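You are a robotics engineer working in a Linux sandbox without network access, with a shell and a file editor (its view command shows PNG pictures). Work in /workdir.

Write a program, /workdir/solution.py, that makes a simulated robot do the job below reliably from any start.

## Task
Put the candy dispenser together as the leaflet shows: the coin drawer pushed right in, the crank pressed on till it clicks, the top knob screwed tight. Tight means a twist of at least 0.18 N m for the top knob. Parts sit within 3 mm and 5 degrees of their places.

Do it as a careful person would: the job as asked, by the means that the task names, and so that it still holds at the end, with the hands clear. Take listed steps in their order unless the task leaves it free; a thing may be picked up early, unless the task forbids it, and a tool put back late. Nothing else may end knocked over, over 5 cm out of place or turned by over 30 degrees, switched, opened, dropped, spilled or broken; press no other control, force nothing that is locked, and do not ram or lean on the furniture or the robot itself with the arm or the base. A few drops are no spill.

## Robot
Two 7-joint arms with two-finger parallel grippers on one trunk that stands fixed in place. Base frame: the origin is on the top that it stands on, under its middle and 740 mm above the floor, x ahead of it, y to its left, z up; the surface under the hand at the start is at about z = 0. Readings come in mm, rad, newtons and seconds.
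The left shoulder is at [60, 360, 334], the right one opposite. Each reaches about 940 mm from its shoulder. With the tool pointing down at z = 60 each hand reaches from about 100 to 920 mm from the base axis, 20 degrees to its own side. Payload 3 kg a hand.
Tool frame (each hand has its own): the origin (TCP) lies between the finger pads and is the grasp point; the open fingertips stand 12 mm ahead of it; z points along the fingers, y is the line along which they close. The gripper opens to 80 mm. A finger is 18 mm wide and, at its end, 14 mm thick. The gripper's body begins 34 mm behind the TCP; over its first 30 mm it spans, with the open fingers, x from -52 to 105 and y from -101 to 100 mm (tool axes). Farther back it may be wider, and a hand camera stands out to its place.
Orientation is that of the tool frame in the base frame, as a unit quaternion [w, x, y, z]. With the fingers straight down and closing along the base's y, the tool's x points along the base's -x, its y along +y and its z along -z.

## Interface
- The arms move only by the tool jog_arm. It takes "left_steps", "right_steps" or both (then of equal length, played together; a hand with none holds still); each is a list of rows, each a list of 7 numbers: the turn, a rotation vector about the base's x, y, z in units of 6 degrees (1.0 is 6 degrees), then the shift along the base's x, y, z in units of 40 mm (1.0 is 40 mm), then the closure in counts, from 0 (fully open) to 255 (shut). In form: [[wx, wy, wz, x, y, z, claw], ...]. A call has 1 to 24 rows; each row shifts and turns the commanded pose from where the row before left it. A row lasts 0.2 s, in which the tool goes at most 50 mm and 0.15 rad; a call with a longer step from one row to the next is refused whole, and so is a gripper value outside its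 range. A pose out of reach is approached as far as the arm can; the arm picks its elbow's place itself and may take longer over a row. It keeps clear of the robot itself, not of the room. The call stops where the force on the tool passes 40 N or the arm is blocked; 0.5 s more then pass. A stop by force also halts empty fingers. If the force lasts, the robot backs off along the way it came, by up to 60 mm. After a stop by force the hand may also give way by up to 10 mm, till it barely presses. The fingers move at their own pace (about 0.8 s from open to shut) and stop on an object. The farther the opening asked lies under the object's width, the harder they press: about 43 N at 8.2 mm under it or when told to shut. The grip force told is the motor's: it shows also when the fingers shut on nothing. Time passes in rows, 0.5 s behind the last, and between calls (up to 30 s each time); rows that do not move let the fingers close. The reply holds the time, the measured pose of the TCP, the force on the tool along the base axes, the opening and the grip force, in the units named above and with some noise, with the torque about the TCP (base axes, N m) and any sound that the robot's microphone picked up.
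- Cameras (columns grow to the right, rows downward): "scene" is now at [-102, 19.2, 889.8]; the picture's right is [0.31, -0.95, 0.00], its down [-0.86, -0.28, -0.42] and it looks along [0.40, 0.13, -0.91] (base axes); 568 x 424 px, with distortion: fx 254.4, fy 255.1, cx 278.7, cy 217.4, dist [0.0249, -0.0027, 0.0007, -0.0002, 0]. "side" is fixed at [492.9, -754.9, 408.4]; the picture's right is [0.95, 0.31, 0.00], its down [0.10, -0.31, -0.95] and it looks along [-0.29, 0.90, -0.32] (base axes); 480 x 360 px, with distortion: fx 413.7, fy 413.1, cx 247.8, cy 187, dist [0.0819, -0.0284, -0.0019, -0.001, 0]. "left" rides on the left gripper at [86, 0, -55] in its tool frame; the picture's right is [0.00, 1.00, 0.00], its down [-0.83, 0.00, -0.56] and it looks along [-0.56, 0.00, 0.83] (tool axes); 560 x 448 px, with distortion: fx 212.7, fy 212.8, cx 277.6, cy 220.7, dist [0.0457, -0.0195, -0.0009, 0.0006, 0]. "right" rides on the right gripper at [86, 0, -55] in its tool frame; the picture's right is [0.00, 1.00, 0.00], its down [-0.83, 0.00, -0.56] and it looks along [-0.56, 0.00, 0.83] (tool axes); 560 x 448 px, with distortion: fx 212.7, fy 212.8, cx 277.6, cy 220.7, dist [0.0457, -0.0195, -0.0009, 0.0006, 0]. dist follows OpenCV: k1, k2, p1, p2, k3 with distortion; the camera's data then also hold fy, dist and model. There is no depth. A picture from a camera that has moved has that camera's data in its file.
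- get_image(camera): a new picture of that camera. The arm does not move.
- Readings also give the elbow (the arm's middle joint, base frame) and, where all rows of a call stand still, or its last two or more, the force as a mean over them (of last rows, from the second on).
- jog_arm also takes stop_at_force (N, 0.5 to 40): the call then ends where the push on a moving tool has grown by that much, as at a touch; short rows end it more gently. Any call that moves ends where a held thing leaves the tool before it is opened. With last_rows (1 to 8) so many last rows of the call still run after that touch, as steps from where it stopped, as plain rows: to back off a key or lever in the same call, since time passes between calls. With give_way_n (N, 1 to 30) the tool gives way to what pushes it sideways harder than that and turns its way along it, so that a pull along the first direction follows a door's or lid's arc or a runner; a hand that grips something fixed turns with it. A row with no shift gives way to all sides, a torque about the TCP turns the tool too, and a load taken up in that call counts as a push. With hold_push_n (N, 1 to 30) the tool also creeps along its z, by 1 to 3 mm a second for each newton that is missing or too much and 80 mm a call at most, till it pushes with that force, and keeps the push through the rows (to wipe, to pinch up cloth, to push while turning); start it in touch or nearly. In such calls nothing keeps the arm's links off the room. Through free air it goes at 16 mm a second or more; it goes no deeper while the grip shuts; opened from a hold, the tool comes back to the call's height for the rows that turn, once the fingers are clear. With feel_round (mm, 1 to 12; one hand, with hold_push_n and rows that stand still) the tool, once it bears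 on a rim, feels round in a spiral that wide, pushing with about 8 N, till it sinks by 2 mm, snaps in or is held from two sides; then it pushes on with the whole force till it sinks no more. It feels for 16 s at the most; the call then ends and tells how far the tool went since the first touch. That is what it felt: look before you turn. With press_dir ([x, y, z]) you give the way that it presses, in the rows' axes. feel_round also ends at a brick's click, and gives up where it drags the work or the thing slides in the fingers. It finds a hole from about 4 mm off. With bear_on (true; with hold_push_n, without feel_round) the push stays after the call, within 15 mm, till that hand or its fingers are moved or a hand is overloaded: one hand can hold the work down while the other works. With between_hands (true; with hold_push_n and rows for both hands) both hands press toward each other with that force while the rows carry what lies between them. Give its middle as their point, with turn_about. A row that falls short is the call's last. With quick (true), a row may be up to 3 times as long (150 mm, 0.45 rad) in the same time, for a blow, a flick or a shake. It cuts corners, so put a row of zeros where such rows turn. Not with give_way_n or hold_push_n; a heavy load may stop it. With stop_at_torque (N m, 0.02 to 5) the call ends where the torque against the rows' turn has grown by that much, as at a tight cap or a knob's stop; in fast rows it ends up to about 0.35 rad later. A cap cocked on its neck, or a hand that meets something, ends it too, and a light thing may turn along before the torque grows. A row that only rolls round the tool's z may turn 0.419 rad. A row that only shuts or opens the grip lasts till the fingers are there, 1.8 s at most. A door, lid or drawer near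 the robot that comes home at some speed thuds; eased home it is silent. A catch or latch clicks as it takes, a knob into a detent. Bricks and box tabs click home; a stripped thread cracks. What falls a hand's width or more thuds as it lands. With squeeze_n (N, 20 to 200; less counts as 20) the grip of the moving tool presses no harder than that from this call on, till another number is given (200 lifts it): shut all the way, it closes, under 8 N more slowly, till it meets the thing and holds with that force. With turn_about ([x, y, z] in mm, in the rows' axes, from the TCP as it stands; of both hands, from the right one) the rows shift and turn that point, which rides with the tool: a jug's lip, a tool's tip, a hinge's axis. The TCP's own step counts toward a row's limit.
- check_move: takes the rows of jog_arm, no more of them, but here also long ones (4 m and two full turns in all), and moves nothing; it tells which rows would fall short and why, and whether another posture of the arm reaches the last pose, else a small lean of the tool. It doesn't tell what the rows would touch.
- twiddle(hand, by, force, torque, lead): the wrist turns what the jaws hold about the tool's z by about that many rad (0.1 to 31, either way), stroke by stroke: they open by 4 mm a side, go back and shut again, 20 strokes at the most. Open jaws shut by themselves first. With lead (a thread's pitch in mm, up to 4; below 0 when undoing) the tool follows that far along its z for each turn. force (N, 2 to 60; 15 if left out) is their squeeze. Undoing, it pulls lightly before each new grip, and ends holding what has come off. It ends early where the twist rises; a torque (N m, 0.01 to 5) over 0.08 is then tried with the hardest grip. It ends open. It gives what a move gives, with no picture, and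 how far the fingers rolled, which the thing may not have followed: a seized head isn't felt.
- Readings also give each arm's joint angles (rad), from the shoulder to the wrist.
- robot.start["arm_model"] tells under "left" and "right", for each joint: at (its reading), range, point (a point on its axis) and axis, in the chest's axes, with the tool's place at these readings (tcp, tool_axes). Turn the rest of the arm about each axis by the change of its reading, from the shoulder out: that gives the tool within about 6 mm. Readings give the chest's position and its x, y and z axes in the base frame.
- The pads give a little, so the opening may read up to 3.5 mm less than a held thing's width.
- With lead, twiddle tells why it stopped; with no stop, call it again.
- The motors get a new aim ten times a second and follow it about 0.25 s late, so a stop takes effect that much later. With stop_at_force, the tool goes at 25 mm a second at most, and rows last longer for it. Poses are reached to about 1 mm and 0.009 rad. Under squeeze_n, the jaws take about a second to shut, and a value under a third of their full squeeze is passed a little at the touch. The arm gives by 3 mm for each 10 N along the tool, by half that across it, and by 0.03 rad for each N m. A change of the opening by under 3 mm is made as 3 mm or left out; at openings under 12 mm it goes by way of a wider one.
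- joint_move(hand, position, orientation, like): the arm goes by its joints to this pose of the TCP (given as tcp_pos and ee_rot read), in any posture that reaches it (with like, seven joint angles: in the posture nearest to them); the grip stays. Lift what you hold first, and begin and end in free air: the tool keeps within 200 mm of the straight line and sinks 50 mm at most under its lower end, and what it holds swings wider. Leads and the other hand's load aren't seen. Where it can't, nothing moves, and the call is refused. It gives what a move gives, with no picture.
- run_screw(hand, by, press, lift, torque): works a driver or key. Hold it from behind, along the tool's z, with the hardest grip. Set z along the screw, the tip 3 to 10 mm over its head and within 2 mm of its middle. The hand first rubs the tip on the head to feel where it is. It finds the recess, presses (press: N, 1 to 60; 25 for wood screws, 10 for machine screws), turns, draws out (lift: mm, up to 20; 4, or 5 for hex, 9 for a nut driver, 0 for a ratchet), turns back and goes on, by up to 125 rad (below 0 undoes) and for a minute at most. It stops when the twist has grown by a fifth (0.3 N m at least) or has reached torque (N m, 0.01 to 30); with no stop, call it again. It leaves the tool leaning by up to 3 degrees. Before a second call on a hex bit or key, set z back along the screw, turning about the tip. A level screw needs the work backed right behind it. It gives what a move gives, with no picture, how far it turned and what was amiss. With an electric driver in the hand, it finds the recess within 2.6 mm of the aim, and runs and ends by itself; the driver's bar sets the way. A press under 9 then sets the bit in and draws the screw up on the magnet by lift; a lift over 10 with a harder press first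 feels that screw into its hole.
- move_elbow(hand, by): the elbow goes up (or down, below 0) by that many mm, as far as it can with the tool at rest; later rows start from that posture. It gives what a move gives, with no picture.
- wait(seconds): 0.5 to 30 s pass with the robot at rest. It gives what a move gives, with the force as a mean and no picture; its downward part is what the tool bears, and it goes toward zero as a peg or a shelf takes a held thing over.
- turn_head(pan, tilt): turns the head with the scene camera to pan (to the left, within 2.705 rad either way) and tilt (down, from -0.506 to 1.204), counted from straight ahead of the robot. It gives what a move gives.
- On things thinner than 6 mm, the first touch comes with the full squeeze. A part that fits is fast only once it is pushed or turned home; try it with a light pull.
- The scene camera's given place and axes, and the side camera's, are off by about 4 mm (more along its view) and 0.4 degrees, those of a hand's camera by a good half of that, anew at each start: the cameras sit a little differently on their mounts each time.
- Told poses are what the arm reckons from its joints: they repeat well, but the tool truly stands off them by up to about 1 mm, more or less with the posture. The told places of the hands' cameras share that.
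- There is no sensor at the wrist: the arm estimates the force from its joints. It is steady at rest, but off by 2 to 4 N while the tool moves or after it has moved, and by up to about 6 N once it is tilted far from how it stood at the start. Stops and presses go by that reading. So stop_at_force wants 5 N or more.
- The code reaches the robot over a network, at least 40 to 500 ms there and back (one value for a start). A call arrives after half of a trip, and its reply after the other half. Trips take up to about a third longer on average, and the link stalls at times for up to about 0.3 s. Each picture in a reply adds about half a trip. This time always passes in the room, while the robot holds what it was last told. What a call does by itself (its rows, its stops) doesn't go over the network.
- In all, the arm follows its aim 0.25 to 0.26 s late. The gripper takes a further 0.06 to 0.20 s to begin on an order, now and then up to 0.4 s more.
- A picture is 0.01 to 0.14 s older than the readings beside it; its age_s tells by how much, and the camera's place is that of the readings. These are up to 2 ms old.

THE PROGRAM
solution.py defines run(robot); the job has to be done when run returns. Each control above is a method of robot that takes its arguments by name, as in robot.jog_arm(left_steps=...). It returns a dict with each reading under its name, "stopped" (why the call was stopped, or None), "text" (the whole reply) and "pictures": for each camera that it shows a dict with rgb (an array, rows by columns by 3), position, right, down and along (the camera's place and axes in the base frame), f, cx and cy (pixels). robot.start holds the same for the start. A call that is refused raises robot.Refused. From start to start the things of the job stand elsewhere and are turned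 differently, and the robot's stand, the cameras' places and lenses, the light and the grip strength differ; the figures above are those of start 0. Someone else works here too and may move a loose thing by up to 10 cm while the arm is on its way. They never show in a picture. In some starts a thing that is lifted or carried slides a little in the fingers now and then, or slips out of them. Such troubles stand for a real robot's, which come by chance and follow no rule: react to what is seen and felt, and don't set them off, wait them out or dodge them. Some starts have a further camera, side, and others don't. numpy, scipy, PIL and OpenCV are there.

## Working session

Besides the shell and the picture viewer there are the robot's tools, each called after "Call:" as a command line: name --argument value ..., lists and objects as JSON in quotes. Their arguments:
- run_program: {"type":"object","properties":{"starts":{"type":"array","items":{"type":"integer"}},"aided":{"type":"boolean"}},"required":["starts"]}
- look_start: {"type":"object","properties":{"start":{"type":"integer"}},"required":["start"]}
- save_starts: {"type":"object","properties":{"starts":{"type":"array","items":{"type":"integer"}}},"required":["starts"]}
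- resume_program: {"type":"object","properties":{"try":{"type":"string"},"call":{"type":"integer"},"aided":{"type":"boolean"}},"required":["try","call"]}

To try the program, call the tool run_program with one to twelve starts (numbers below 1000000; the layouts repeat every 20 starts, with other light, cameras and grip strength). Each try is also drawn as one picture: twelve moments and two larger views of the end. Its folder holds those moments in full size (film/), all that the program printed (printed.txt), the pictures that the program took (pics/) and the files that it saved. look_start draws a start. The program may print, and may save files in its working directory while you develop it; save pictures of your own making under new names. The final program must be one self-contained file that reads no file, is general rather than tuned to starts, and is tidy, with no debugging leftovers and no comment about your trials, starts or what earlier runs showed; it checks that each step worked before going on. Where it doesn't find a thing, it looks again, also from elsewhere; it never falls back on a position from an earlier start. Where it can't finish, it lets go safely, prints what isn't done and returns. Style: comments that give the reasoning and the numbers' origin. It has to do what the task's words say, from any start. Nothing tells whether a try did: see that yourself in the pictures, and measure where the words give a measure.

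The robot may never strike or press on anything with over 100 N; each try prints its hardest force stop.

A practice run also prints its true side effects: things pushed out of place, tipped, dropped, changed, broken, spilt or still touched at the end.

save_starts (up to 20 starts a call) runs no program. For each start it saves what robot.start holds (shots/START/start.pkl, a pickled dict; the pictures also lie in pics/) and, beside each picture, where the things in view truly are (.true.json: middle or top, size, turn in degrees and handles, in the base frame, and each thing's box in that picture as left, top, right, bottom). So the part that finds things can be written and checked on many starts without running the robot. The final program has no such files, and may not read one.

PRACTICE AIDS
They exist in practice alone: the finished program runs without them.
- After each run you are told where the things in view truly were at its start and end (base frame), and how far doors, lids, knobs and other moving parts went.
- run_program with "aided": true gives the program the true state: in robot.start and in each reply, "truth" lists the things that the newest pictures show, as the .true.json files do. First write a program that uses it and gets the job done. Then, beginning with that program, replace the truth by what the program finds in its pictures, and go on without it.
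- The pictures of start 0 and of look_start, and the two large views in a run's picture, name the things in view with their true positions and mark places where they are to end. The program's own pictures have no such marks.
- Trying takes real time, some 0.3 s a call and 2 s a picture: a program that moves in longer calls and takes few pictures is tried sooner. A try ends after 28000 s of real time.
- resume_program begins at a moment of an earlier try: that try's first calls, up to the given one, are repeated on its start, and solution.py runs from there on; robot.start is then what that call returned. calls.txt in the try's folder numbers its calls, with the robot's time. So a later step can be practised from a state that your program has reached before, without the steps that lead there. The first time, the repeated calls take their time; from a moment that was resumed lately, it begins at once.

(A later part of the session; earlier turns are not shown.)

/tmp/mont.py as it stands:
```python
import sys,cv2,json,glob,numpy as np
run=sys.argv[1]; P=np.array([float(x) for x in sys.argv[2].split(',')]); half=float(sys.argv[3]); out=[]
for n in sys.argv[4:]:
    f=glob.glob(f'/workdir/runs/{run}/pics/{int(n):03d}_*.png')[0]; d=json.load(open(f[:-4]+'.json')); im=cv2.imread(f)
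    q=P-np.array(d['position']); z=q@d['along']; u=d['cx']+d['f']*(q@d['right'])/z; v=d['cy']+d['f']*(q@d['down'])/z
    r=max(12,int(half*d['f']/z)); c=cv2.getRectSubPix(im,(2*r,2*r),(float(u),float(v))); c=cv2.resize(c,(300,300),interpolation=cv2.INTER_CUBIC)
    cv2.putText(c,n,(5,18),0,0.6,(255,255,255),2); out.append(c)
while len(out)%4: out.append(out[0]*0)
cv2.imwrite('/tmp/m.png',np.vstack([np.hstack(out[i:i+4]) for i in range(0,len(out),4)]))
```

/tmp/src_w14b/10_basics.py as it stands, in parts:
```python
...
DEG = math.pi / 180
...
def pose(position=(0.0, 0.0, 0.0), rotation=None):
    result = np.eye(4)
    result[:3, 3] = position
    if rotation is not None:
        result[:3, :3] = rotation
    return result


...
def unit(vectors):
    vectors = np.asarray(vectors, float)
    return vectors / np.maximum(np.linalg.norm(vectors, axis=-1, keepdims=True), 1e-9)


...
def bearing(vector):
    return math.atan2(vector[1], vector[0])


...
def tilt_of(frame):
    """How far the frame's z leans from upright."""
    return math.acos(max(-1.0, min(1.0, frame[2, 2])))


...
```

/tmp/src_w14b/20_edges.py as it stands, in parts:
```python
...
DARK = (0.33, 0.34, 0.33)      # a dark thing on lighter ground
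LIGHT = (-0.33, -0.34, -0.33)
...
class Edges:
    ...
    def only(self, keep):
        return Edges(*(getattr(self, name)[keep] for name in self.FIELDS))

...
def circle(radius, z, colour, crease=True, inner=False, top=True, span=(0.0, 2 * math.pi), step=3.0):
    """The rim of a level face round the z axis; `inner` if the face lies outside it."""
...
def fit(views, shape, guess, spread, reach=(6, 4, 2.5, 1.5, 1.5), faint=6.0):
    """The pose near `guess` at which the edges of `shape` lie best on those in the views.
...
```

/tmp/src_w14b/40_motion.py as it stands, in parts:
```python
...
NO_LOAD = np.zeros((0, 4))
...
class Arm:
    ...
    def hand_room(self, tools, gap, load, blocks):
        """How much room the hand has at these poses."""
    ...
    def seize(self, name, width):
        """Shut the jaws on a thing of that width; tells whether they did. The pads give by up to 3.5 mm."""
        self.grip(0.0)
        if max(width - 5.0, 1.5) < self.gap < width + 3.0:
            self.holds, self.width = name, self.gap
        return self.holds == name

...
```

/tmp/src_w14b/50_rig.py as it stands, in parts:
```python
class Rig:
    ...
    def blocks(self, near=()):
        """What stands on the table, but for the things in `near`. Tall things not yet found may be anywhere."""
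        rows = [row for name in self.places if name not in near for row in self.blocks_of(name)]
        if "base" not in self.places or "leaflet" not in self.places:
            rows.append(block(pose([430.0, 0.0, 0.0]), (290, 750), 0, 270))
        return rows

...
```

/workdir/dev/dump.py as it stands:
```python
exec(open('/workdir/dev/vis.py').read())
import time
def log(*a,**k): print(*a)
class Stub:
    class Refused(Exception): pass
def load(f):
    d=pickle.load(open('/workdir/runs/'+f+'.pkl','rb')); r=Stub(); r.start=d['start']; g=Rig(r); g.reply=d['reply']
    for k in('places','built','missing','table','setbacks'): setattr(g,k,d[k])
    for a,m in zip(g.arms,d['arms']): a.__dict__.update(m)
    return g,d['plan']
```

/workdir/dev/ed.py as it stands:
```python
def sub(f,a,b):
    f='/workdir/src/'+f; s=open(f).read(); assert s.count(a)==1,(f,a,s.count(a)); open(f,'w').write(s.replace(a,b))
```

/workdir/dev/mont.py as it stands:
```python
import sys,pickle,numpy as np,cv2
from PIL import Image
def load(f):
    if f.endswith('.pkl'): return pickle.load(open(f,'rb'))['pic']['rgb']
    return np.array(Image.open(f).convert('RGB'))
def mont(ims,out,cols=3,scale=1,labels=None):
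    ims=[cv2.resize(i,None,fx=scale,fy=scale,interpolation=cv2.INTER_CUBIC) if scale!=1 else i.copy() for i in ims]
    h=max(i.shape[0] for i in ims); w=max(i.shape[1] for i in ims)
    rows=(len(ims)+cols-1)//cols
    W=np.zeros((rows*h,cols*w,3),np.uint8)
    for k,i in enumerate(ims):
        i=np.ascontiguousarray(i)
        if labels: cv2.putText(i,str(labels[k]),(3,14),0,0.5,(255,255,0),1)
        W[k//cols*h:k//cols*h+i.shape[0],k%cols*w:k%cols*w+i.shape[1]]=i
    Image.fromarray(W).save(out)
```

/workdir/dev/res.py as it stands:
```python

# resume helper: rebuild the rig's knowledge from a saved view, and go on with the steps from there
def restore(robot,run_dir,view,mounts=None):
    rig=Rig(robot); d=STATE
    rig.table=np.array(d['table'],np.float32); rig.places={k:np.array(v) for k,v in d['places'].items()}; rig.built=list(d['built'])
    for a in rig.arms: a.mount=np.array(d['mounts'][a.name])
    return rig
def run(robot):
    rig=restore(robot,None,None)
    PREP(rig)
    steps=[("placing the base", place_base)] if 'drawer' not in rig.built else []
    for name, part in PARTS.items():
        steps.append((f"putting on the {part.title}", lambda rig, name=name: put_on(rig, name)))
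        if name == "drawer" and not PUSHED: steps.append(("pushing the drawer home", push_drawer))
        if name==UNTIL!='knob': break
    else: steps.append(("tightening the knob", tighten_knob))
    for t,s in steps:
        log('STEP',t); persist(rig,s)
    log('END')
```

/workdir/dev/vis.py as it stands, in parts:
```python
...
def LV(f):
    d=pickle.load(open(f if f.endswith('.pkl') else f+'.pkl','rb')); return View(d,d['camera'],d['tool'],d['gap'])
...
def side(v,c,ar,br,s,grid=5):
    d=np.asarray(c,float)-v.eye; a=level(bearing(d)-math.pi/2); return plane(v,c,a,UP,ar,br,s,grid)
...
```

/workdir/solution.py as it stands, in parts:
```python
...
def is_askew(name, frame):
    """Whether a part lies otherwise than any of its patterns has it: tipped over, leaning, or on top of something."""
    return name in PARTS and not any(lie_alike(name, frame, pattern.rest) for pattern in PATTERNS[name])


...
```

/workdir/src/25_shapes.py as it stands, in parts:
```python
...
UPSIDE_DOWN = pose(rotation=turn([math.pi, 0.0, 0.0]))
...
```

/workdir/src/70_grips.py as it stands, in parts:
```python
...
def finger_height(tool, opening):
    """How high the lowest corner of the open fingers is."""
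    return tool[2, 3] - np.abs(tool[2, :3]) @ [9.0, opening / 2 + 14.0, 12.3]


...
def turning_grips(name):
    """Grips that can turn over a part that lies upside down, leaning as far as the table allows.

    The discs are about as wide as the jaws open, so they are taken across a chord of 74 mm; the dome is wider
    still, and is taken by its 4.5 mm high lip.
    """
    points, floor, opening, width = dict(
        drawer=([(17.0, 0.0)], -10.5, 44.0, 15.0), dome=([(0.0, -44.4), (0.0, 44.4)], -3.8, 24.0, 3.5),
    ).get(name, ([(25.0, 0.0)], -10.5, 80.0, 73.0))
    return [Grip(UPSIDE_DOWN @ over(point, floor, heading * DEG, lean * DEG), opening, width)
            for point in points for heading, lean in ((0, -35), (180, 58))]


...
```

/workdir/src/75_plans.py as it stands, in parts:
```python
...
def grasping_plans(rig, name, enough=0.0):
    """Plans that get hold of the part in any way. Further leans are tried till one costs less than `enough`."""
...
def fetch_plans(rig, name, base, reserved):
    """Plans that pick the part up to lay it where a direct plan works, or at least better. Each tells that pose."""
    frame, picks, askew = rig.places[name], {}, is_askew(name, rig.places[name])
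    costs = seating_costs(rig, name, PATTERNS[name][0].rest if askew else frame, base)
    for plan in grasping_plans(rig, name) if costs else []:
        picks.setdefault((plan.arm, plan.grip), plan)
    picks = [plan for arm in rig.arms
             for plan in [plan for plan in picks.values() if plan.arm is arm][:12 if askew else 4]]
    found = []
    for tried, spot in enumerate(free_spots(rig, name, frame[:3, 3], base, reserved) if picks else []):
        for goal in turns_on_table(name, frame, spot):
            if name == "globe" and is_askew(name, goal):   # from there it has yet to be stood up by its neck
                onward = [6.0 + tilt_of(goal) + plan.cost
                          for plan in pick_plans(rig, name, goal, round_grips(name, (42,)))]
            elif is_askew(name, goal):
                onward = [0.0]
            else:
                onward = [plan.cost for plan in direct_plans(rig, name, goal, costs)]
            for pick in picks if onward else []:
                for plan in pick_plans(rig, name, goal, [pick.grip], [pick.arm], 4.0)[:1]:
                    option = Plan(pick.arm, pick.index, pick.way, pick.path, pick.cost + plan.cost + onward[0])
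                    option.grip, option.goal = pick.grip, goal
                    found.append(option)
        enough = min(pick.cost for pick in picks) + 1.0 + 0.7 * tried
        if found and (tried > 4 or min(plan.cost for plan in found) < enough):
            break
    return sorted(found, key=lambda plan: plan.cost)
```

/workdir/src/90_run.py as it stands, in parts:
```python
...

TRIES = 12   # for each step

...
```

```bash
cd /workdir && grep -v "hollow\|find" runs/061_start154/log.txt | head -40 | cut -c1-220; grep -n -B5 -A1 "claw 255" runs/061_start154/full.txt | cut -c1-230; cat > /tmp/a.py <<'E'
exec(open('/workdir/dev/vis.py').read())
vs=[LV('runs/061_start154/v%03d'%k) for k in (2,3,4,5)]
c=(462,542,25)
cv2.imwrite('/tmp/m.png',np.vstack([np.hstack([side(v,c,(-60,60),(-30,20),0.2) for v in vs[:2]]),np.hstack([side(v,c,(-60,60),(-30,20),0.2) for v in vs[2:]])])[...,::-1])
for z in (1,2,3,4,5,6,7):
    F=pose([462.07,541.75,28.5],UPSIDE_DOWN[:3,:3])
    F=fit(vs,dome_edges,F,[2,2,2,.05,.05,0]).frame
    def sh(e,u):
        c=circle(42.8,z,DARK,top=False); return c.only(np.einsum('nk,nk->n',c.out,unit(e-c.point))<-0.25)
    def sh2(e,u):
        c=circle(42.8,z,LIGHT,top=False); return c.only(np.einsum('nk,nk->n',c.out,unit(e-c.point))<-0.25)
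    print(z,F[2,3],fit(vs,sh2,F,[0]*6).support)
E
python3 /tmp/a.py
```

```text
 218/  0 v0 SETBACK dropped [d01]
 258/  8 v5 fallen dome 4 0.14 [(0.8, 180), (0.66, 0), (0.65, 0), (0.64, 0), (0.27, 35), (0.24, 30)]
 258/  8 v5 lies dome 178 None
 317/ 73 v10 fallen drawer 4 0.57 [(0.81, 175), (0.8, 175), (0.77, 5), (0.76, 5)]
 317/ 73 v10 lies drawer 176 None
 349/ 82 v10 take dome left lean 57 cost 0.33
 360/ 82 v11 SETBACK the jaws did not shut on it [d02]
 405/ 89 v16 fallen dome 4 0.15 [(0.83, 180), (0.68, 0), (0.67, 0), (0.24, 30)]
 405/ 89 v16 lies dome 178 176 | true-est [ 0.7 -0.1 -0.3] (old)
 418/ 98 v16 take dome left lean 56 cost 0.26
 430/ 98 v17 SETBACK the jaws did not shut on it [d03]
 498/108 v26 fallen dome 4 0.15 [(0.85, 180), (0.69, 0), (0.68, 0), (0.67, 0), (0.27, 35), (0.24, 30)]
 498/108 v26 lies dome 179 178 | true-est [ 1.4  0.5 -0.5] (old)
 511/117 v26 take dome left lean 58 cost 0.25
 523/117 v27 SETBACK the jaws did not shut on it [d04]
43-349.9 v10 jog_arm left 3 rows d=[ 1.1 -1.2 -0.3] claw 178  | pos [393.4, 670.6, 362.1] F [0.7, 1.9, 0.9] M [-0.12, 0.26, -0.28] gap 24.0 | 
44-351.9 v11 jog_arm left 6 rows d=[  -0.7    1.4 -228.2] claw 178  | pos [393.0, 672.3, 134.5] F [-1.3, 1.1, -0.7] M [-0.05, -0.08, -0.16] gap 24.0 | 
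45-353.4 v11 jog_arm left 5 rows d=[ 62.3 -61.8 -58.3] claw 178  | pos [455.3, 609.6, 76.5] F [-0.3, 0.9, -0.4] M [-0.11, 0.18, -0.1] gap 24.0 | 
46-355.0 v11 jog_arm left 5 rows d=[ 23.2 -21.9 -21.8] claw 178  | pos [478.3, 587.8, 54.6] F [-0.2, 2.5, 0.3] M [-0.06, 0.15, -0.29] gap 24.0 | 
47-358.0 v11 jog_arm left 12 rows d=[ 15.7 -15.3 -14.2] claw 178 {'stop_at_force': 8.0} | pos [494.3, 572.7, 39.9] F [-0.3, 2.5, 0.9] M [0.02, 0.06, -0.15] gap 24.0 | 
48:358.9 v11 jog_arm left 1 rows d=[0. 0. 0.] claw 255  | pos [494.1, 572.9, 40.3] F [-0.8, 2.7, 2.1] M [-0.02, 0.06, -0.16] gap 1.0 | 
49-359.9 v11 jog_arm left 1 rows d=[0. 0. 0.] claw 178  | pos [494.1, 572.8, 40.2] F [-0.3, 2.4, 0.8] M [0.02, 0.06, -0.15] gap 24.0 | 
--
70-419.2 v16 jog_arm left 3 rows d=[ 0.1  0.1 -0.1] claw 178  | pos [475.0, 683.8, 362.2] F [-0.4, 1.0, 1.8] M [0.25, 0.0, 0.0] gap 23.5 | 
71-421.1 v17 jog_arm left 6 rows d=[  -0.1   -0.2 -228.4] claw 178  | pos [475.3, 684.2, 133.4] F [-0.2, 0.7, -0.5] M [0.04, -0.07, 0.01] gap 23.5 | 
72-422.7 v17 jog_arm left 5 rows d=[ 22.2 -85.  -57.8] claw 178  | pos [497.0, 598.5, 75.7] F [-0.5, 1.1, 0.9] M [0.11, 0.03, 0.02] gap 23.5 | 
73-424.2 v17 jog_arm left 5 rows d=[  8.9 -30.6 -21.7] claw 178  | pos [505.7, 568.0, 53.9] F [0.3, 1.1, 0.3] M [0.07, 0.06, 0.01] gap 23.5 | 
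74-427.2 v17 jog_arm left 12 rows d=[  5.7 -21.  -14.4] claw 178 {'stop_at_force': 8.0} | pos [511.9, 547.3, 39.7] F [-0.8, 1.3, -0.1] M [0.02, 0.09, 0.03] gap 23.5 | 
75:428.8 v17 jog_arm left 1 rows d=[0. 0. 0.] claw 255  | pos [511.8, 547.4, 40.0] F [-2.0, 1.8, 0.5] M [-0.02, 0.05, 0.09] gap 1.0 | 
76-429.9 v17 jog_arm left 1 rows d=[0. 0. 0.] claw 178  | pos [511.8, 547.4, 39.9] F [-1.2, 1.4, -0.7] M [0.04, 0.02, 0.09] gap 24.0 | 
--
108-512.8 v26 jog_arm left 3 rows d=[-0.7  0.7  0.3] claw 178  | pos [477.9, 675.7, 362.6] F [0.7, 1.3, -0.4] M [0.02, -0.01, -0.11] gap 24.0 | 
109-514.9 v27 jog_arm left 6 rows d=[   0.5   -1.  -233. ] claw 178  | pos [478.9, 673.8, 129.4] F [0.3, 0.6, -0.4] M [0.12, 0.04, 0.01] gap 24.0 | 
110-516.4 v27 jog_arm left 5 rows d=[ 22.  -84.9 -56.1] claw 178  | pos [499.9, 589.0, 73.4] F [0.6, 0.5, 1.1] M [0.15, 0.04, 0.03] gap 24.0 | 
111-518.0 v27 jog_arm left 5 rows d=[  9.3 -31.9 -21. ] claw 178  | pos [509.5, 557.6, 51.9] F [0.6, 0.4, -0.7] M [0.09, 0.09, 0.04] gap 24.0 | 
112-521.0 v27 jog_arm left 12 rows d=[  5.3 -21.7 -13.5] claw 178 {'stop_at_force': 8.0} | pos [515.3, 535.7, 38.6] F [0.5, 2.0, 0.1] M [0.04, 0.07, 0.03] gap 24.0 | 
113:521.9 v27 jog_arm left 1 rows d=[0. 0. 0.] claw 255  | pos [515.3, 535.8, 39.0] F [0.2, 1.8, 1.6] M [0.05, 0.1, 0.03] gap 1.5 | 
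114-522.9 v27 jog_arm left 1 rows d=[0. 0. 0.] claw 178  | pos [515.3, 535.7, 38.9] F [0.5, 2.0, -0.1] M [0.06, 0.07, 0.03] gap 23.5 | 
1 29.407721098844792 0.0
2 29.407721098844792 0.0
3 29.407721098844792 0.10204081632653061
4 29.407721098844792 0.43537414965986393
5 29.407721098844792 0.782312925170068
6 29.407721098844792 0.9047619047619048
7 29.407721098844792 0.8435374149659864
```

```bash
cd /workdir && cat runs/0[3-6]*/full.txt | grep "claw 255" | grep -o "gap [0-9.]*" | awk '$2<6' | sort | uniq -c; sed -n 1,140p src/40_motion.py
```

```text
    358 gap 0.0
      2 gap 1.0
      1 gap 1.5
      4 gap 2.0
     36 gap 2.2
      7 gap 2.3
     19 gap 2.4
      2 gap 2.7
      7 gap 3.1
     11 gap 3.7
      5 gap 4.1
      4 gap 4.2
      6 gap 4.6
     18 gap 4.8
     24 gap 5.0
     30 gap 5.2
     24 gap 5.3
     19 gap 5.4
     81 gap 5.5
     39 gap 5.6
     24 gap 5.7
     70 gap 5.8
    171 gap 5.9


# ---------------------------------------------------------------------------
# Planning and making moves
# ---------------------------------------------------------------------------

SAFE_HEIGHT = 320.0   # nothing on the table, the finished dispenser included, is higher than 290 mm

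# mm a row of 0.2 s. A touch at 10 mm/s jolts with up to 40 N, so nothing is met faster.
FAST, BRISK, SLOW, CREEP = 42.0, 24.0, 8.0, 1.5
NO_LOAD = np.zeros((0, 4))


def sample_ways(ways):
    """Poses along ways that have equally many corners: an array of ways by poses."""
    corners = np.array(ways)
    samples = [corners[:, 0]]
    for start, end in zip(corners.swapaxes(0, 1), corners.swapaxes(0, 1)[1:]):
        shift, swing = (end - start)[:, :3, 3], turn_vector(end[:, :3, :3] @ start[:, :3, :3].swapaxes(1, 2))
        count = math.ceil(max(np.linalg.norm(shift, axis=1).max() / 45.0,
                              np.linalg.norm(swing, axis=1).max() / 0.3, 0.1))
        for share in np.arange(1, count + 1) / count:
            samples.append(start.copy())
            samples[-1][:, :3, 3] += share * shift
            samples[-1][:, :3, :3] = turn(share * swing) @ start[:, :3, :3]
    return np.stack(samples, 1)


def place_balls(tools, balls):
    return tools[..., None, :3, 3] + balls[:, :3] @ np.swapaxes(tools[..., :3, :3], -1, -2)


def load_balls(name, frame):
    """The balls that cover a part at that pose."""
    balls = PARTS[name].balls
    return np.column_stack([carry(frame, balls[:, :3]), balls[:, 3]])


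def overhead(tool, load=NO_LOAD):
    """The pose straight above at which the hand and its load clear everything on the table."""
    balls = np.concatenate([hand_balls(80.0), load])
    lowest = (carry(tool, balls[:, :3])[:, 2] - balls[:, 3]).min()
    return shifted(tool, max(SAFE_HEIGHT - lowest, 0.0) * UP)


class Plan:
    """A way for an arm, with the postures along it. `index` tells which of the ways offered it is."""

    def __init__(self, arm, index, way, path, cost):
        self.arm, self.index, self.way, self.path, self.cost = arm, index, way, path, cost
        self.grip = self.twin = self.goal = None   # what the way is for; set by whoever offered it


class Arm:
    def __init__(self, rig, name):
        self.rig, self.name = rig, name
        self.chain = Chain(rig.reply, name)
        self.parkings = self.find_parkings()
        self.mount = MOUNT
        self.set_gap(self.gap)
        self.holds, self.held = None, None   # the name of what it holds, and that thing's pose in the tool frame
        self.width, self.came_from = 0.0, None   # the opening with which that was taken, and where it lay
        self.way_back = []                   # poses that lead back to free air, should a step fail
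        self.barred = []                     # postures that the robot would not go to in the present step

    def reading(self, key):
        return np.array(self.rig.reply[f"{self.name}_{key}"], float)

    @property
    def tool(self):
        return pose(self.reading("tcp_pos"), Rotation.from_quat(np.roll(self.reading("ee_rot"), -1)).as_matrix())

    @property
    def joints(self):
        return self.reading("joint angles")

    @property
    def gap(self):
        return float(self.reading("finger_gap"))

    @property
    def force(self):
        return self.reading("wrist_force")

    @property
    def load(self):
        return load_balls(self.holds, self.held) if self.holds in PARTS else NO_LOAD

    @property
    def aloft(self):
        return apart(self.tool, overhead(self.tool, self.load))[0] < 25.0

    @property
    def other(self):
        return next(arm for arm in self.rig.arms if arm is not self)

    def balls(self, joints=None):
        """The centres and radii of the balls that cover the arm, its hand and its load, in one posture or many."""
        joints = self.joints if joints is None else joints
        hand = np.concatenate([hand_balls(self.gap), self.load])
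        centres = np.concatenate([self.chain.balls(joints), place_balls(self.chain.frames(joints)[0], hand)], 1)
        return centres.reshape(-1, 3), np.tile(np.concatenate([Chain.SIZES, hand[:, 3]]), len(centres))

    def room_from(self, postures, centres, radii):
        """For each of the postures, how far it is from these balls."""
        own, sizes = self.balls(postures)
        return ball_gap(own.reshape(len(postures), -1, 3), sizes[:len(sizes) // len(postures)], centres, radii)

    # The margins below allow for the coarse balls and for things being known to about 5 mm.

    def hand_room(self, tools, gap, load, blocks):
        """How much room the hand has at these poses."""
        hand = np.concatenate([hand_balls(gap), load])
        centres = place_balls(tools, hand)
        margin = np.full(len(hand), 7.0)
        margin[:6] = margin[len(hand) - len(load):] = 3.0
        leeway = min(max(self.rig.setbacks - 2, 0), 5)   # a part that fell against something leaves less
        body = slice(6, len(hand) - len(load))
        over_table = (centres[..., body, 2] - hand[body, 3]).min(-1)
        return np.min([room_left(centres, hand[:, 3] + margin - leeway, blocks), 10.0 * over_table,
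                       room_left(centres, hand[:, 3] + 3.0, self.rig.fixed)], 0)

    def berth(self, tools, gap):
        """How far the hand stays out of what the robot shuns. It gives the fingertips 5 mm more."""
        hand = hand_balls(gap)[:-3]
        return ball_gap(place_balls(tools, hand), hand[:, 3] + 5.0 * (np.arange(len(hand)) < 2), *self.rig.shunned)

    def link_room(self, joints, gap, load, blocks, other):
        """How much room the links have in these postures, and the hand against the links of both arms."""
        links, sizes = self.chain.balls(joints), Chain.SIZES
        hand = np.concatenate([hand_balls(gap), load])
        centres = place_balls(self.chain.frames(joints)[0], hand)
        moving, wrist = slice(Chain.SHOULDER.stop, None), Chain.WRIST
        return np.min([
            room_left(links[:, moving], sizes[moving] + 12.0, blocks),
            room_left(links[:, 6:], sizes[6:] + 5.0, self.rig.fixed),
            (links[..., 2] - sizes).min(1) - 15.0,
            ball_gap(centres, hand[:, 3], links[:, Chain.UPPER], sizes[Chain.UPPER]) - 8.0,
            ball_gap(links[:, wrist], sizes[wrist], links[:, Chain.SHOULDER], sizes[Chain.SHOULDER]) - 5.0,
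            ball_gap(np.concatenate([links, centres], 1), np.concatenate([sizes, hand[:, 3]]), *other) - 15.0], 0)
```

```bash
cd /workdir && cat > /tmp/e.py <<'E'
exec(open('/workdir/dev/ed.py').read())
sub('40_motion.py','max(width - 5.0, 1.5) < self.gap','max(width - 5.0, 0.4) < self.gap')
sub('70_grips.py','-3.8, 24.0, 3.5','-4.8, 24.0, 3.5')
sub('70_grips.py','its 4.5 mm high lip','its 6 mm high lip')
E
python3 /tmp/e.py; ./build.sh dev/log.py dev/state.py dev/res.py && sed -i 's/^TRIES = 12 /TRIES = 4 /' solution.py
```

```text
(no output)
```

Call:
resume_program --try "059_start154" --call 127 --aided true

```text
start 154: the program crashed; ended at 581 s after 190 calls; force stops 0; side effects: none; picture: runs/062_start154/film.png
truly, at the start (base frame, mm): candy dispenser base middle [229.0, 157.0, 134.0], turned -20.0 degrees; dispensing wheel middle [271.0, 312.0, 11.0], turned 69.0 degrees; guard plate middle [261.0, -148.0, 9.0], turned 17.0 degrees; globe gasket middle [179.0, -26.0, 5.0], turned -79.0 degrees; dispenser globe middle [422.0, 315.0, 53.0], turned -94.0 degrees; top ring middle [385.0, 136.0, 6.0], turned -136.0 degrees; dispenser dome middle [401.0, 463.0, 14.0], turned 109.0 degrees; coin drawer middle [209.0, 439.0, 11.0], turned -159.0 degrees; dispenser crank middle [59.0, -138.0, 9.0], turned 152.0 degrees; top knob middle [377.0, -87.0, 13.0], turned 147.0 degrees; leaflet middle [525.0, -211.0, 133.0], turned -92.0 degrees
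truly, at the end (base frame, mm): candy dispenser base middle [229.0, 157.0, 134.0], turned -20.0 degrees; dispensing wheel middle [271.0, 312.0, 11.0], turned 69.0 degrees; guard plate middle [261.0, -148.0, 9.0], turned 17.0 degrees; globe gasket middle [179.0, -26.0, 5.0], turned -79.0 degrees; dispenser globe middle [422.0, 315.0, 53.0], turned -94.0 degrees; top ring middle [385.0, 136.0, 6.0], turned -136.0 degrees; dispenser dome middle [457.0, 536.0, 14.0], turned -178.0 degrees; coin drawer middle [574.0, 179.0, 10.0], turned -29.0 degrees; dispenser crank middle [59.0, -138.0, 9.0], turned 152.0 degrees; top knob middle [377.0, -87.0, 13.0], turned 147.0 degrees
 218/  0 v0 SETBACK dropped [d01]
 419/ 84 v16 SETBACK no arm can get there [d02]
 476/147 v21 SETBACK no arm can get there [d03]
 581/202 v30 SETBACK no arm can get there [d04]
Traceback (most recent call last):
  File "solution.py", line 2967, in run
    PREP(rig)
    ~~~~^^^^^
  File "solution.py", line 2957, in PREP
    rig.places.pop('dome'); rig.places.pop('drawer',None); rig.missing['dome']=np.array([462.,542.,0.]); rig.missing['drawer']=np.array([572.,180.,0.]); persist(rig, lambda rig: None if rig.setbacks else (_ for _ in ()).throw(Trouble('dropped')))
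                                                                                                                                                         ~~~~~~~^^^^^^^^^^^^^^^^^^^^^^^^^^^^^^^^^^^^^^^^^^^^^^^^^^^^^^^^^^^^^^^^^^^^^^^^^^^^^^^^^^^^^^
  File "solution.py", line 2875, in persist
    raise Trouble(reason)
<run_path>.Trouble: no arm can get there
```

```bash
cd /workdir && grep -v "hollow\|find" runs/062_start154/log.txt | head -40 | cut -c1-320; cat > /tmp/a.py <<'E'
exec(open('/workdir/dev/dump.py').read())
g,_=load('062_start154/d02')
for k,F in g.places.items(): print(k,F[:3,3],tilt_of(F)/DEG,bearing(F[:3,0])/DEG)
F=g.places['drawer']
t=time.time(); ps=grasping_plans(g,'drawer'); print(len(ps),time.time()-t)
for gr in turning_grips('drawer'):
    T=F@gr.tool; print(T[:3,3],bearing(T[:3,0])/DEG,math.asin(T[2,0])/DEG,finger_height(T,44.),g.arms[0].hand_room(T[None],44.,NO_LOAD,g.blocks(('drawer',))))
ps=fetch_plans(g,'drawer',g.places['base'],()); print(len(ps),time.time()-t)
E
python3 /tmp/a.py
```

```text
 218/  0 v0 SETBACK dropped [d01]
 257/  7 v5 fallen dome 4 0.15 [(0.79, 180), (0.66, 0), (0.65, 0), (0.64, 0), (0.26, 40)]
 257/  7 v5 lies dome 179 None
 313/ 67 v10 fallen drawer 4 0.52 [(0.75, 175), (0.73, 5), (0.72, 5), (0.71, 5)]
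 313/ 67 v10 lies drawer 177 None
 346/ 76 v10 take dome left lean 57 cost 0.32
 374/ 77 v11 laid dome 69 lean -41 short 0.76 | true-est [  8.4 -10.   -3.7]
 419/ 84 v16 fallen dome 4 0.69 [(0.9, 0), (0.89, 0), (0.88, 0), (0.86, 0), (0.48, 5), (0.38, 175)]
 419/ 84 v16 lies dome 0 0 | true-est [-0.1  1.5 -0. ]
 419/ 84 v16 SETBACK no arm can get there [d02]
 476/147 v21 fallen drawer 4 0.59 [(0.83, 175), (0.79, 5), (0.78, 5)]
 476/147 v21 lies drawer 177 176 | true-est [-0.4  0.5 -0.8] yaw 0
 476/147 v21 SETBACK no arm can get there [d03]
 581/202 v30 fallen drawer 4 0.56 [(0.83, 175), (0.82, 175), (0.81, 175), (0.78, 5), (0.77, 5)]
 581/202 v30 lies drawer 176 176 | true-est [-0.3  0.9 -1.1] yaw 0
 581/202 v30 SETBACK no arm can get there [d04]
base [228.34 158.55  -0.  ] 0.0 -109.85865709584364
leaflet [ 522. -210.    0.] 0.0 -93.00000000000003
guard [ 258. -150.    0.] 0.0 15.999999999999996
wheel [270. 312.   0.] 0.0 72.0
gasket [180. -27.   0.] 0.0 0.0
ring [384. 135.   0.] 0.0 0.0
globe [420. 315.   0.] 0.0 0.0
knob [375. -87.   0.] 0.0 0.0
crank [  53.5  -149.26   11.7 ] 10.99999999999996 59.99999999999998
drawer [580.23 190.47  23.44] 176.76540663085916 61.21907466696962
dome [457.11 534.48   0.  ] 0.0 4.327428251989292e-12
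22 0.23771238327026367
[588.25 205.12  29.13] 61.05545206846671 -31.774155391310384 13.778298005388052 [24.72]
[588.29 205.17  28.04] -119.13748310648623 54.77374771903181 13.441879092905516 [27.32]
0 0.24585175514221191
```

```bash
cd /workdir && cat > /tmp/e.py <<'E'
exec(open('/workdir/dev/ed.py').read())
sub('75_plans.py','grasping_plans(rig, name) if costs else []','grasping_plans(rig, name) if costs or askew else []')
sub('75_plans.py','''            elif is_askew(name, goal):
''','''            elif is_askew(name, goal) or not costs:   # it is only being righted
''')
E
python3 /tmp/e.py; python3 /tmp/a.py | tail -1; grep -n " 41[0-9]\.\| 42[0-9]\." runs/062_start154/calls.txt | head; python3 dev/mkres.py 062_start154 16 drawer 0 "rig.places.pop('drawer',None); rig.places['dome']=pose([457.,535.,0.]); rig.missing['drawer']=np.array([572.,180.,0.]); persist(rig, lambda rig: None if rig.setbacks else (_ for _ in ()).throw(Trouble('dropped')))"; ./build.sh dev/log.py dev/state.py dev/res.py && sed -i 's/^TRIES = 12 /TRIES = 4 /' solution.py
```

```text
4 0.8495721817016602
227:227 411.9 s jog_arm
228:228 414.3 s joint_move
229:229 414.4 s check_move
230:230 415.1 s jog_arm
231:231 416.9 s jog_arm
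232:232 416.9 s get_image
233:233 419.1 s jog_arm
234:234 425.0 s joint_move
235:235 425.1 s check_move
236:236 425.8 s jog_arm
[] ['base', 'leaflet', 'guard', 'wheel', 'gasket', 'ring', 'globe', 'knob', 'crank', 'drawer', 'dome'] None ['left', 'right']
```

Call:
resume_program --try "062_start154" --call 233 --aided true

```text
start 154: the program ran to its end; ended at 798 s after 186 calls; force stops 0; side effects: none; picture: runs/063_start154/film.png
truly, at the start (base frame, mm): candy dispenser base middle [229.0, 157.0, 134.0], turned -20.0 degrees; dispensing wheel middle [271.0, 312.0, 11.0], turned 69.0 degrees; guard plate middle [261.0, -148.0, 9.0], turned 17.0 degrees; globe gasket middle [179.0, -26.0, 5.0], turned -79.0 degrees; dispenser globe middle [422.0, 315.0, 53.0], turned -94.0 degrees; top ring middle [385.0, 136.0, 6.0], turned -136.0 degrees; dispenser dome middle [401.0, 463.0, 14.0], turned 109.0 degrees; coin drawer middle [209.0, 439.0, 11.0], turned -159.0 degrees; dispenser crank middle [59.0, -138.0, 9.0], turned 152.0 degrees; top knob middle [377.0, -87.0, 13.0], turned 147.0 degrees; leaflet middle [525.0, -211.0, 133.0], turned -92.0 degrees
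truly, at the end (base frame, mm): candy dispenser base middle [209.0, 125.0, 134.0], turned 90.0 degrees; dispensing wheel middle [271.0, 312.0, 11.0], turned 69.0 degrees; guard plate middle [261.0, -148.0, 9.0], turned 17.0 degrees; globe gasket middle [179.0, -26.0, 5.0], turned -79.0 degrees; dispenser globe middle [422.0, 315.0, 53.0], turned -94.0 degrees; top ring middle [590.0, 418.0, 6.0], turned -87.0 degrees; dispenser dome middle [457.0, 536.0, 14.0], turned -178.0 degrees; coin drawer middle [249.0, 125.0, 20.0], turned 90.0 degrees; dispenser crank middle [59.0, -138.0, 9.0], turned 152.0 degrees; top knob middle [377.0, -87.0, 13.0], turned 147.0 degrees
 419/  0 v0 SETBACK dropped [d01]
 798/144 v25 END
```

```bash
cd /workdir && grep -v "hollow\|find" runs/063_start154/log.txt | head -40 | cut -c1-220; grep -n "def past_load\|def look" -A12 src/40_motion.py | head -40; sed -n 140,396p src/40_motion.py
```

```text
 419/  0 v0 SETBACK dropped [d01]
 469/ 48 v5 fallen drawer 4 0.57 [(0.79, 175), (0.78, 5), (0.77, 5)]
 469/ 48 v5 lies drawer 176 176 | true-est [ 0.5  0.7 -1. ] yaw 0
 504/ 49 v5 take drawer left lean -31 cost 0.40
 532/ 50 v6 laid drawer 69 lean 76 short 0.48 | true-est [-0.6 -1.   1.5] yaw 0
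 596/ 98 v11 fallen drawer 4 0.62 [(0.75, 0), (0.74, 0), (0.71, 180), (0.69, 180)]
 596/ 98 v11 lies drawer 0 0 | true-est [-0.1  1.3  0. ] yaw 0
 596/ 98 v11 STEP placing the base
 596/ 98 v11 here inf
 596/109 v11 station [235. 150.] -75 [] 0.10 6.10
 596/114 v11 station [210. 175.] -15 ['ring'] 2.20 6.80
 596/119 v11 station [210. 125.] 0 ['ring'] 2.30 4.40
 628/126 v11 take ring left lean 30 cost 1.51
 632/126 v13 lying ring 0.85 131 | true-est [0.1 1.1 0.5]
 655/127 v13 laid ring 0 lean 30 short 0.84 | true-est [ 0.  -2.   1.5]
 670/128 v14 base 0.75 547 | true-est [-0.4  1.   0.6] yaw -0
 708/135 v15 front [None, None, None, None]
 717/135 v16 front [None, None, None, np.float64(0.0)]
 717/141 v16 here 1.86
 717/141 v16 STEP putting on the coin drawer
 725/141 v16 take drawer left lean 45 cost 0.51
 729/142 v18 lying drawer 0.78 160 | true-est [0.3 0.7 0. ] yaw 1
 743/142 v19 base 0.58 557 | true-est [ 1.4 -0.9  0.7] yaw 0
 748/142 v20 base 0.61 247 | true-est [ 1.  -0.3 -1.3] yaw -0
 754/143 v21 doorstep 0.65 [-0.1 -0.   0. ] | true-est [ 1.7 -0.6 -0. ] yaw -0
 754/143 v21 base 0.66 182 | true-est [ 0.8 -0.6 -0.6] yaw -0
 771/143 v22 base 0.67 236 | true-est [ 0.  -0.6 -2.8] yaw 0
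 771/143 v22 deep 0.00 0.75 9.44 | true-est [ 0.6 -0.4 -0.1] yaw -0
 776/143 v22 STEP pushing the drawer home
 778/143 v23 base 0.70 555 | true-est [ 1.6 -0.1  0.3] yaw 0
 783/143 v24 base 0.54 232 | true-est [ 0.5 -0.5 -0.1] yaw -0
 794/144 v25 base 0.54 286 | true-est [-0.3 -0.4 -2.8] yaw -0
 794/144 v25 out 0.24 [ 7.6 -0.8  2.2] | true-est [ 0.3 -0.4 -0. ] yaw -0
 798/144 v25 END
390:    def look(self):
391-        view = View(self.rig.picture(self.name), self.tool @ self.mount, self.tool, self.gap)
392-        return view.past(np.column_stack(self.other.balls()))
393-
394:    def past_load(self, view):
395-        """The view with what the hand holds counted as being in the way."""
396-        return view.past(load_balls(self.holds, view.tool @ self.held)) if self.holds in PARTS else view
            ball_gap(np.concatenate([links, centres], 1), np.concatenate([sizes, hand[:, 3]]), *other) - 15.0], 0)

    def plans(self, ways, gap, load, blocks, other, tall=(), here=False):
        """Those of the ways that the arm can follow, the best first; with `here`, from its present posture.

        The whole arm keeps off `blocks` and the balls `other`; only the hand may come close to `tall`.
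        """
        if not len(ways):
            return []
        poses = sample_ways(ways)
        hand_room, berth = self.hand_room(poses, gap, load, blocks).min(1), self.berth(poses, gap).min(1)
        blocks = blocks + list(tall)
        open_ways = np.flatnonzero((hand_room >= 0) & (berth > -2.0))
        if not len(open_ways):
            return []
        seeds = [self.joints[None] if here else np.vstack([self.joints, self.chain.seeds(poses[k, -1, :3, 3])])
                 for k in open_ways]
        index = np.repeat(open_ways, [len(group) for group in seeds])
        joints = np.concatenate(seeds)
        # The posture is chosen where the way is deepest, and followed back to the beginning.
        order = list(range(poses.shape[1]))
        if not here:
            deepest = int(np.argmin(poses[open_ways[0], :, 2, 3]))
            joints = self.chain.solve(poses[index, deepest], joints, 24, ease=0.15)[0]
            for step in order[deepest::-1]:
                joints = self.chain.solve(poses[index, step], joints, 2)[0]
        path, room = np.zeros((len(index), 0, 7)), hand_room[index]
        slack, freedom = np.full(len(index), 9.0), np.full(len(index), 9.0)
        for step in order:
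            joints, error, free = self.chain.solve(poses[index, step], joints, 2)
            slack = np.minimum(slack, np.minimum(joints - self.chain.low, self.chain.high - joints).min(1))
            freedom = np.minimum(freedom, free)
            room = np.minimum(room, self.link_room(joints, gap, load, blocks, other))
            keep = (error < 0.01) & (slack > 0.06) & (freedom > 0.07) & (room >= 0)
            path = np.concatenate([path, joints[:, None]], 1)
            index, path, joints, slack, freedom, room = (
                item[keep] for item in (index, path, joints, slack, freedom, room))
            if not len(index):
                return []
        cost = (2.0 * np.maximum(1 - room / 30.0, 0) ** 2 + 3.0 * np.maximum(1 - slack / 0.45, 0) ** 2
                + 3.0 * np.maximum(1 - freedom / 0.25, 0) ** 2 + 0.08 * np.linalg.norm(path[:, 0] - self.joints, axis=1)
                + np.maximum(10.0 - berth[index], 0.0) ** 2 / 20.0)
        found = []
        for k in np.argsort(cost):
            known = any(plan.index == index[k] and np.abs(plan.path[0] - path[k, 0]).max() < 0.6 for plan in found)
            if not known and not self.is_barred(path[k]):
                found.append(Plan(self, int(index[k]), ways[index[k]], path[k], float(cost[k])))
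        return found

    def is_barred(self, path):
        return any(np.abs(path[-1] - joints).max() < 0.25 for joints in self.barred)

    def row(self, shift=(0.0, 0.0, 0.0), swing=(0.0, 0.0, 0.0)):
        return [*(np.array(swing) / (6 * DEG)).tolist(), *(np.array(shift) / 40.0).tolist(), self.claw]

    def rows(self, start, end, pace):
        shift, swing = end[:3, 3] - start[:3, 3], turn_vector(end[:3, :3] @ start[:3, :3].T)
        count = max(1, math.ceil(max(np.linalg.norm(shift) / pace,
                                     np.linalg.norm(swing) / min(0.14, max(pace / 250.0, 0.02)))))
        return [self.row(shift / count, swing / count)] * count

    def jog(self, rows, **options):
        """Play the rows; tells why they were stopped, or None."""
        for first in range(0, len(rows), 24):
            self.rig.call("jog_arm", **{f"{self.name}_steps": rows[first:first + 24]}, **options)
            if self.rig.reply["stopped"]:
                break
        return self.rig.reply["stopped"]

    def follow(self, *goals, pace=FAST, rest=0, gently=0.0):
        """Go through the poses on straight lines, slowly for the first `gently` mm.

        `rest` rows at the end let the arm come to rest.
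        """
        rows, start = [], self.tool
        if gently:
            start = between(start, goals[0], min(gently / max(apart(start, goals[0])[0], 1.0), 1.0))
            rows = self.rows(self.tool, start, SLOW)
        for goal in goals:
            rows += self.rows(start, goal, pace) + [self.row()]   # a still row keeps the corner from being cut
            start = goal
        stopped = self.jog(rows[:-1] + [self.row()] * rest)
        distance, angle = apart(self.tool, start)
        if stopped or distance > 12.0 or angle > 0.1:
            raise Trouble(f"the {self.name} hand did not get where it was sent")

    def advance(self, goal, **options):
        """Go on to a pose, and remember the way back."""
        if apart(self.tool, goal)[0] > 5.0:
            self.way_back.insert(0, self.tool)
            self.follow(goal, **options)

    def settle(self, goal, pace=SLOW):
        """Go to a pose as exactly as the joints' friction allows."""
        self.follow(goal, pace=pace, rest=2)
        owed = np.zeros(3)   # the corrections that the hand has not followed
        for _ in range(3):
            if np.all(np.less(apart(self.tool, goal), (0.6, 0.006))):
                break
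            self.follow(goal, pace=pace, rest=2)
            owed += (goal - self.tool)[:3, 3]
            if np.linalg.norm(owed) > 1.8:   # it bears on something, and would jump once that is gone
                self.jog([self.row(-owed)])
                break

    def feel(self, shift, force, pace):
        """Creep by `shift` till something is met; tells whether it was."""
        return bool(self.jog(self.rows(pose(), pose(shift), pace) + [self.row()], stop_at_force=force))

    def creep(self, goal, force=6.0, pace=CREEP):
        """Creep to a pose; gives how far short of it something was met, or 0.

        The force reading wavers by 4 N, so a touch counts only once it comes twice at the same place.
        """
        short = math.inf
        for _ in range(5):
            if not self.feel(goal[:3, 3] - self.tool[:3, 3], force, pace):
                return 0.0
            before, short = short, apart(self.tool, goal)[0]
            if before - short < 1.0:
                break
        return short

    def set_gap(self, gap):
        """The opening to take on during the next move."""
        self.claw = float(np.clip(255.0 * (1 - gap / 80.0), 0.0, 255.0))

    def grip(self, gap):
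        self.set_gap(gap)
        self.jog([self.row()])

    def seize(self, name, width):
        """Shut the jaws on a thing of that width; tells whether they did. The pads give by up to 3.5 mm."""
        self.grip(0.0)
        if max(width - 5.0, 0.4) < self.gap < width + 3.0:
            self.holds, self.width = name, self.gap
        return self.holds == name

    def relax(self, way):
        """Ease a push that way. The arm is springy, and would jump ahead as the jaws open."""
        self.jog([self.row()] * 4, hold_push_n=4.0, press_dir=way.tolist())

    def release(self):
        self.holds = None
        self.grip(self.gap + 18.0)

    def postures(self, goals):
        """The postures that the arm will pass when it follows these poses."""
        path = [self.joints[None]]
        for goal in sample_ways([[self.tool, *goals]])[0]:
            path.append(self.chain.solve(goal, path[-1], 2)[0])
        return np.concatenate(path)

    def back_off(self):
        """Go back the way that the hand came, and up till it clears everything."""
        way = self.way_back + [overhead((self.way_back or [self.tool])[-1], self.load)]
        if max(apart(self.tool, stop)[0] for stop in way) > 5.0:
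            self.rig.make_room(self, self.postures(way))
            legs = list(zip([self.tool, *way], way))
            try:
                self.follow(*way, gently=24.0)
            finally:   # should it stop on the way, what lies behind it is not gone again
                detours = [sum(apart(self.tool, end)[0] for end in leg) - apart(*leg)[0] for leg in legs]
                self.way_back = way[np.argmin(detours):]
        self.way_back = []

    def can_follow(self, goals):
        """Whether the robot itself expects to get along these poses."""
        poses = [self.tool, *goals]
        rows = [self.row(end[:3, 3] - start[:3, 3], turn_vector(end[:3, :3] @ start[:3, :3].T))
                for start, end in zip(poses, poses[1:])]
        return "would fall short" not in self.rig.robot.check_move(**{f"{self.name}_steps": rows})["text"]

    def free_room(self, joints):
        """How much room the whole arm has in these postures."""
        tools, blocks = self.chain.frames(joints)[0], self.rig.blocks()
        return np.min([self.hand_room(tools, self.gap, self.load, blocks), self.berth(tools, self.gap) + 12.0,
                       self.link_room(joints, self.gap, self.load, blocks, self.other.balls())], 0)

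    def routes(self, goal, count=120, spread=0.7):
        """Postures to pass on the way to `goal` such that the arm keeps well clear of everything, the best first."""
        start = self.joints
        random = np.random.default_rng(0).normal(size=(count, 7)) * np.linspace(0.0, spread, count)[:, None]
        vias = np.clip((start + goal) / 2 + random, self.chain.low + 0.2, self.chain.high - 0.2)
        share = np.linspace(0.0, 1.0, 14)[:, None]
        paths = np.concatenate([start + share * (vias[:, None] - start),
                                goal + share[::-1] * (vias[:, None] - goal)], 1)
        room = self.free_room(paths.reshape(-1, 7)).reshape(len(vias), -1)
        tools = self.chain.frames(paths.reshape(-1, 7))[0][:, :3, 3].reshape(len(vias), -1, 3)
        # Near its ends the way needs no more room than they have themselves.
        wanted = np.minimum(np.minimum(room[0, 0] + 150 * np.abs(paths - start).max(2),
                                       room[0, -1] + 150 * np.abs(paths - goal).max(2)) - 3.0, 22.0)
        ends = tools[0, [0, -1]]
        within = ((tools > np.minimum(ends.min(0), [150, -650, 330]) - 40)
                  & (tools < np.maximum(ends.max(0), [700, 650, 750]) + 40))   # the hand stays over the table
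        length = np.linalg.norm(vias - start, axis=1) + np.linalg.norm(vias - goal, axis=1)
        good = np.flatnonzero((room >= wanted).all(1) & within.all((1, 2)))
        return [vias[k] if k else None for k in good[np.argsort(length[good])]]

    def swing(self, goal):
        """Go straight in the joints.

        joint_move allows only so much of an arc, and finds some postures only from near by.
        """
        tools = self.chain.frames(self.joints + np.linspace(0.0, 1.0, 11)[:, None] * (goal - self.joints))[0]
        places = tools[:, :3, 3]
        chord = places[0] + np.linspace(0.0, 1.0, 11)[:, None] * (places[-1] - places[0])
        halve = np.linalg.norm(places - chord, axis=1).max() > 150.0 or places[:, 2].min() < chord[:, 2].min() - 35.0
        try:
            if not halve:
                self.rig.call("joint_move", hand=self.name, position=places[-1].tolist(), like=goal.tolist(),
                              orientation=np.roll(Rotation.from_matrix(tools[-1, :3, :3]).as_quat(), 1).tolist())
        except self.rig.robot.Refused:
            halve = np.abs(self.joints - goal).max() > 0.25
            if not halve:
                raise
        if halve:
            self.swing((self.joints + goal) / 2)
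            self.swing(goal)
        elif self.rig.reply["stopped"] or np.abs(self.joints - goal).max() > 0.5:
            raise Trouble(f"the {self.name} arm did not get where it was sent")

    def travel(self, goal):
        """Go to a posture through free air; tells whether that was possible."""
        for attempt in range(4):
            if np.abs(self.joints - goal).max() < 0.02:
                return True
            routes = self.routes(goal) or self.routes(goal, 900, 1.1)
            if len(routes) <= attempt:
                return False
            try:
                if routes[attempt] is not None:
                    self.swing(routes[attempt])
                self.swing(goal)
                return True
            except self.rig.robot.Refused:
                log("refused", self.name, self.joints, routes[attempt], goal, str(__import__("sys").exc_info()[1])[:200])  #DBG
                continue   # the robot's own check is stricter in places: take another route
        return False

    def find_parkings(self):
        """Postures that hold the hand high beside the work, with the shoulder turned every way."""
        side = np.sign(self.chain.points[0, 1])
        goal = tool_pose([290.0, side * 640.0, 470.0], -side * 130 * DEG)
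        turns = np.linspace(-2.4, 2.4, 13)
        seeds = np.array([[first, -0.5 * math.cos(first + 0.9), -0.9 - first, 2.3, 0.0, 1.3, 0.0] for first in turns])
        joints, error, _ = self.chain.solve(goal, np.clip(seeds, self.chain.low, self.chain.high), 30)
        slack = np.minimum(joints - self.chain.low, self.chain.high - joints).min(1)
        return joints[(error < 0.01) & (slack > 0.2)]

    def look(self):
        view = View(self.rig.picture(self.name), self.tool @ self.mount, self.tool, self.gap)
        return view.past(np.column_stack(self.other.balls()))

    def past_load(self, view):
        """The view with what the hand holds counted as being in the way."""
        return view.past(load_balls(self.holds, view.tool @ self.held)) if self.holds in PARTS else view
```

```bash
cd /workdir && cp -r src /tmp/src_w15a && grep -n "TRUTH\|lies\|SETBACK" runs/048_start154/log.txt runs/048_start156/log.txt | cut -c1-200
```

```text
runs/048_start154/log.txt:17:  76/ 25 v8 TRUTH knob [674.0, 209.0, 13.0] 64 8.00
runs/048_start154/log.txt:18: 127/ 28 v13 SETBACK drawer no arm can get there
runs/048_start154/log.txt:19: 127/ 28 v13 SETBACK crank no arm can get there
runs/048_start154/log.txt:20: 127/ 28 v13 SETBACK wheel no arm can get there
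runs/048_start154/log.txt:25: 168/ 34 v17 TRUTH guard [466.0, 113.0, 11.0] 167 152.00
runs/048_start154/log.txt:31: 248/ 40 v26 TRUTH dome [401.0, 463.0, 14.0] 0 109.00
runs/048_start154/log.txt:36: 321/ 44 v33 SETBACK ring the right arm did not get where it was sent
runs/048_start156/log.txt:17:  93/ 24 v8 TRUTH knob [554.0, 615.0, 13.0] 180 -15.00
runs/048_start156/log.txt:18: 150/ 27 v13 SETBACK drawer no arm can get there
runs/048_start156/log.txt:23: 203/ 30 v17 TRUTH crank [583.0, 164.0, 9.0] 101 -174.00
runs/048_start156/log.txt:28: 316/ 37 v26 TRUTH wheel [479.0, 416.0, 11.0] 178 -34.00
runs/048_start156/log.txt:32: 423/ 45 v35 TRUTH guard [637.0, 301.0, 342.0] 61 -89.00
runs/048_start156/log.txt:37: 494/ 49 v42 SETBACK dome a finger met something on the way down
runs/048_start156/log.txt:42: 527/ 52 v44 SETBACK ring the jaws did not shut on it
```

```bash
cd /workdir && grep -n " 16[0-9]\.\| 17[0-3]\." runs/048_start154/calls.txt; grep -n " 31[0-9]\.\| 32[0-1]\." runs/048_start156/calls.txt; cat > /tmp/a.py <<'E'
import pickle,numpy as np
for r,v in(('048_start154',17),('048_start156',26)):
    d=pickle.load(open('/workdir/runs/%s/v%03d.pkl'%(r,v),'rb'))
    print(r,{k:np.round(F[:3,3]).tolist() for k,F in d['places'].items()}); print({k:(t['centre'],t['tilt']) for k,t in d['T'].items()})
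E
python3 /tmp/a.py
```

```text
95:95 160.8 s jog_arm
96:96 163.6 s jog_arm
97:97 167.1 s joint_move
98:98 167.1 s check_move
99:99 167.9 s jog_arm
100:100 167.9 s get_image
101:101 171.0 s joint_move
102:102 171.0 s check_move
103:103 171.8 s jog_arm
104:104 173.6 s jog_arm
105:105 173.6 s get_image
152:152 310.4 s jog_arm
153:153 314.2 s joint_move
154:154 314.5 s check_move
155:155 315.6 s jog_arm
156:156 315.9 s get_image
157:157 320.3 s joint_move
158:158 320.6 s check_move
159:159 321.7 s jog_arm
048_start154 {'base': [228.0, 159.0, -0.0], 'leaflet': [522.0, -210.0, 0.0], 'dome': [399.0, 462.0, 0.0], 'wheel': [267.0, 312.0, 0.0], 'gasket': [177.0, -27.0, 0.0], 'drawer': [204.0, 450.0, 0.0], 'ring': [384.0, 135.0, 0.0], 'globe': [420.0, 315.0, 0.0], 'crank': [54.0, -149.0, 12.0], 'knob': [674.0, 209.0, 0.0]}
{}
048_start156 {'base': [408.0, 65.0, 0.0], 'leaflet': [570.0, -249.0, 0.0], 'dome': [420.0, 408.0, 0.0], 'guard': [330.0, -354.0, 0.0], 'gasket': [237.0, 99.0, 0.0], 'drawer': [231.0, 414.0, 0.0], 'ring': [327.0, -138.0, 0.0], 'globe': [372.0, 258.0, 0.0], 'knob': [554.0, 615.0, 0.0], 'crank': [583.0, 164.0, 12.0]}
{'base': ([409.0, 64.0, 134.0], 0), 'wheel': ([479.0, 416.0, 11.0], 178), 'guard': ([331.0, -354.0, 9.0], 0), 'gasket': ([238.0, 99.0, 5.0], 0), 'globe': ([373.0, 261.0, 53.0], 0), 'ring': ([330.0, -136.0, 6.0], 0), 'dome': ([421.0, 407.0, 14.0], 0), 'drawer': ([222.0, 404.0, 11.0], 0), 'crank': ([583.0, 164.0, 9.0], 101), 'knob': ([554.0, 615.0, 13.0], 180)}
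```

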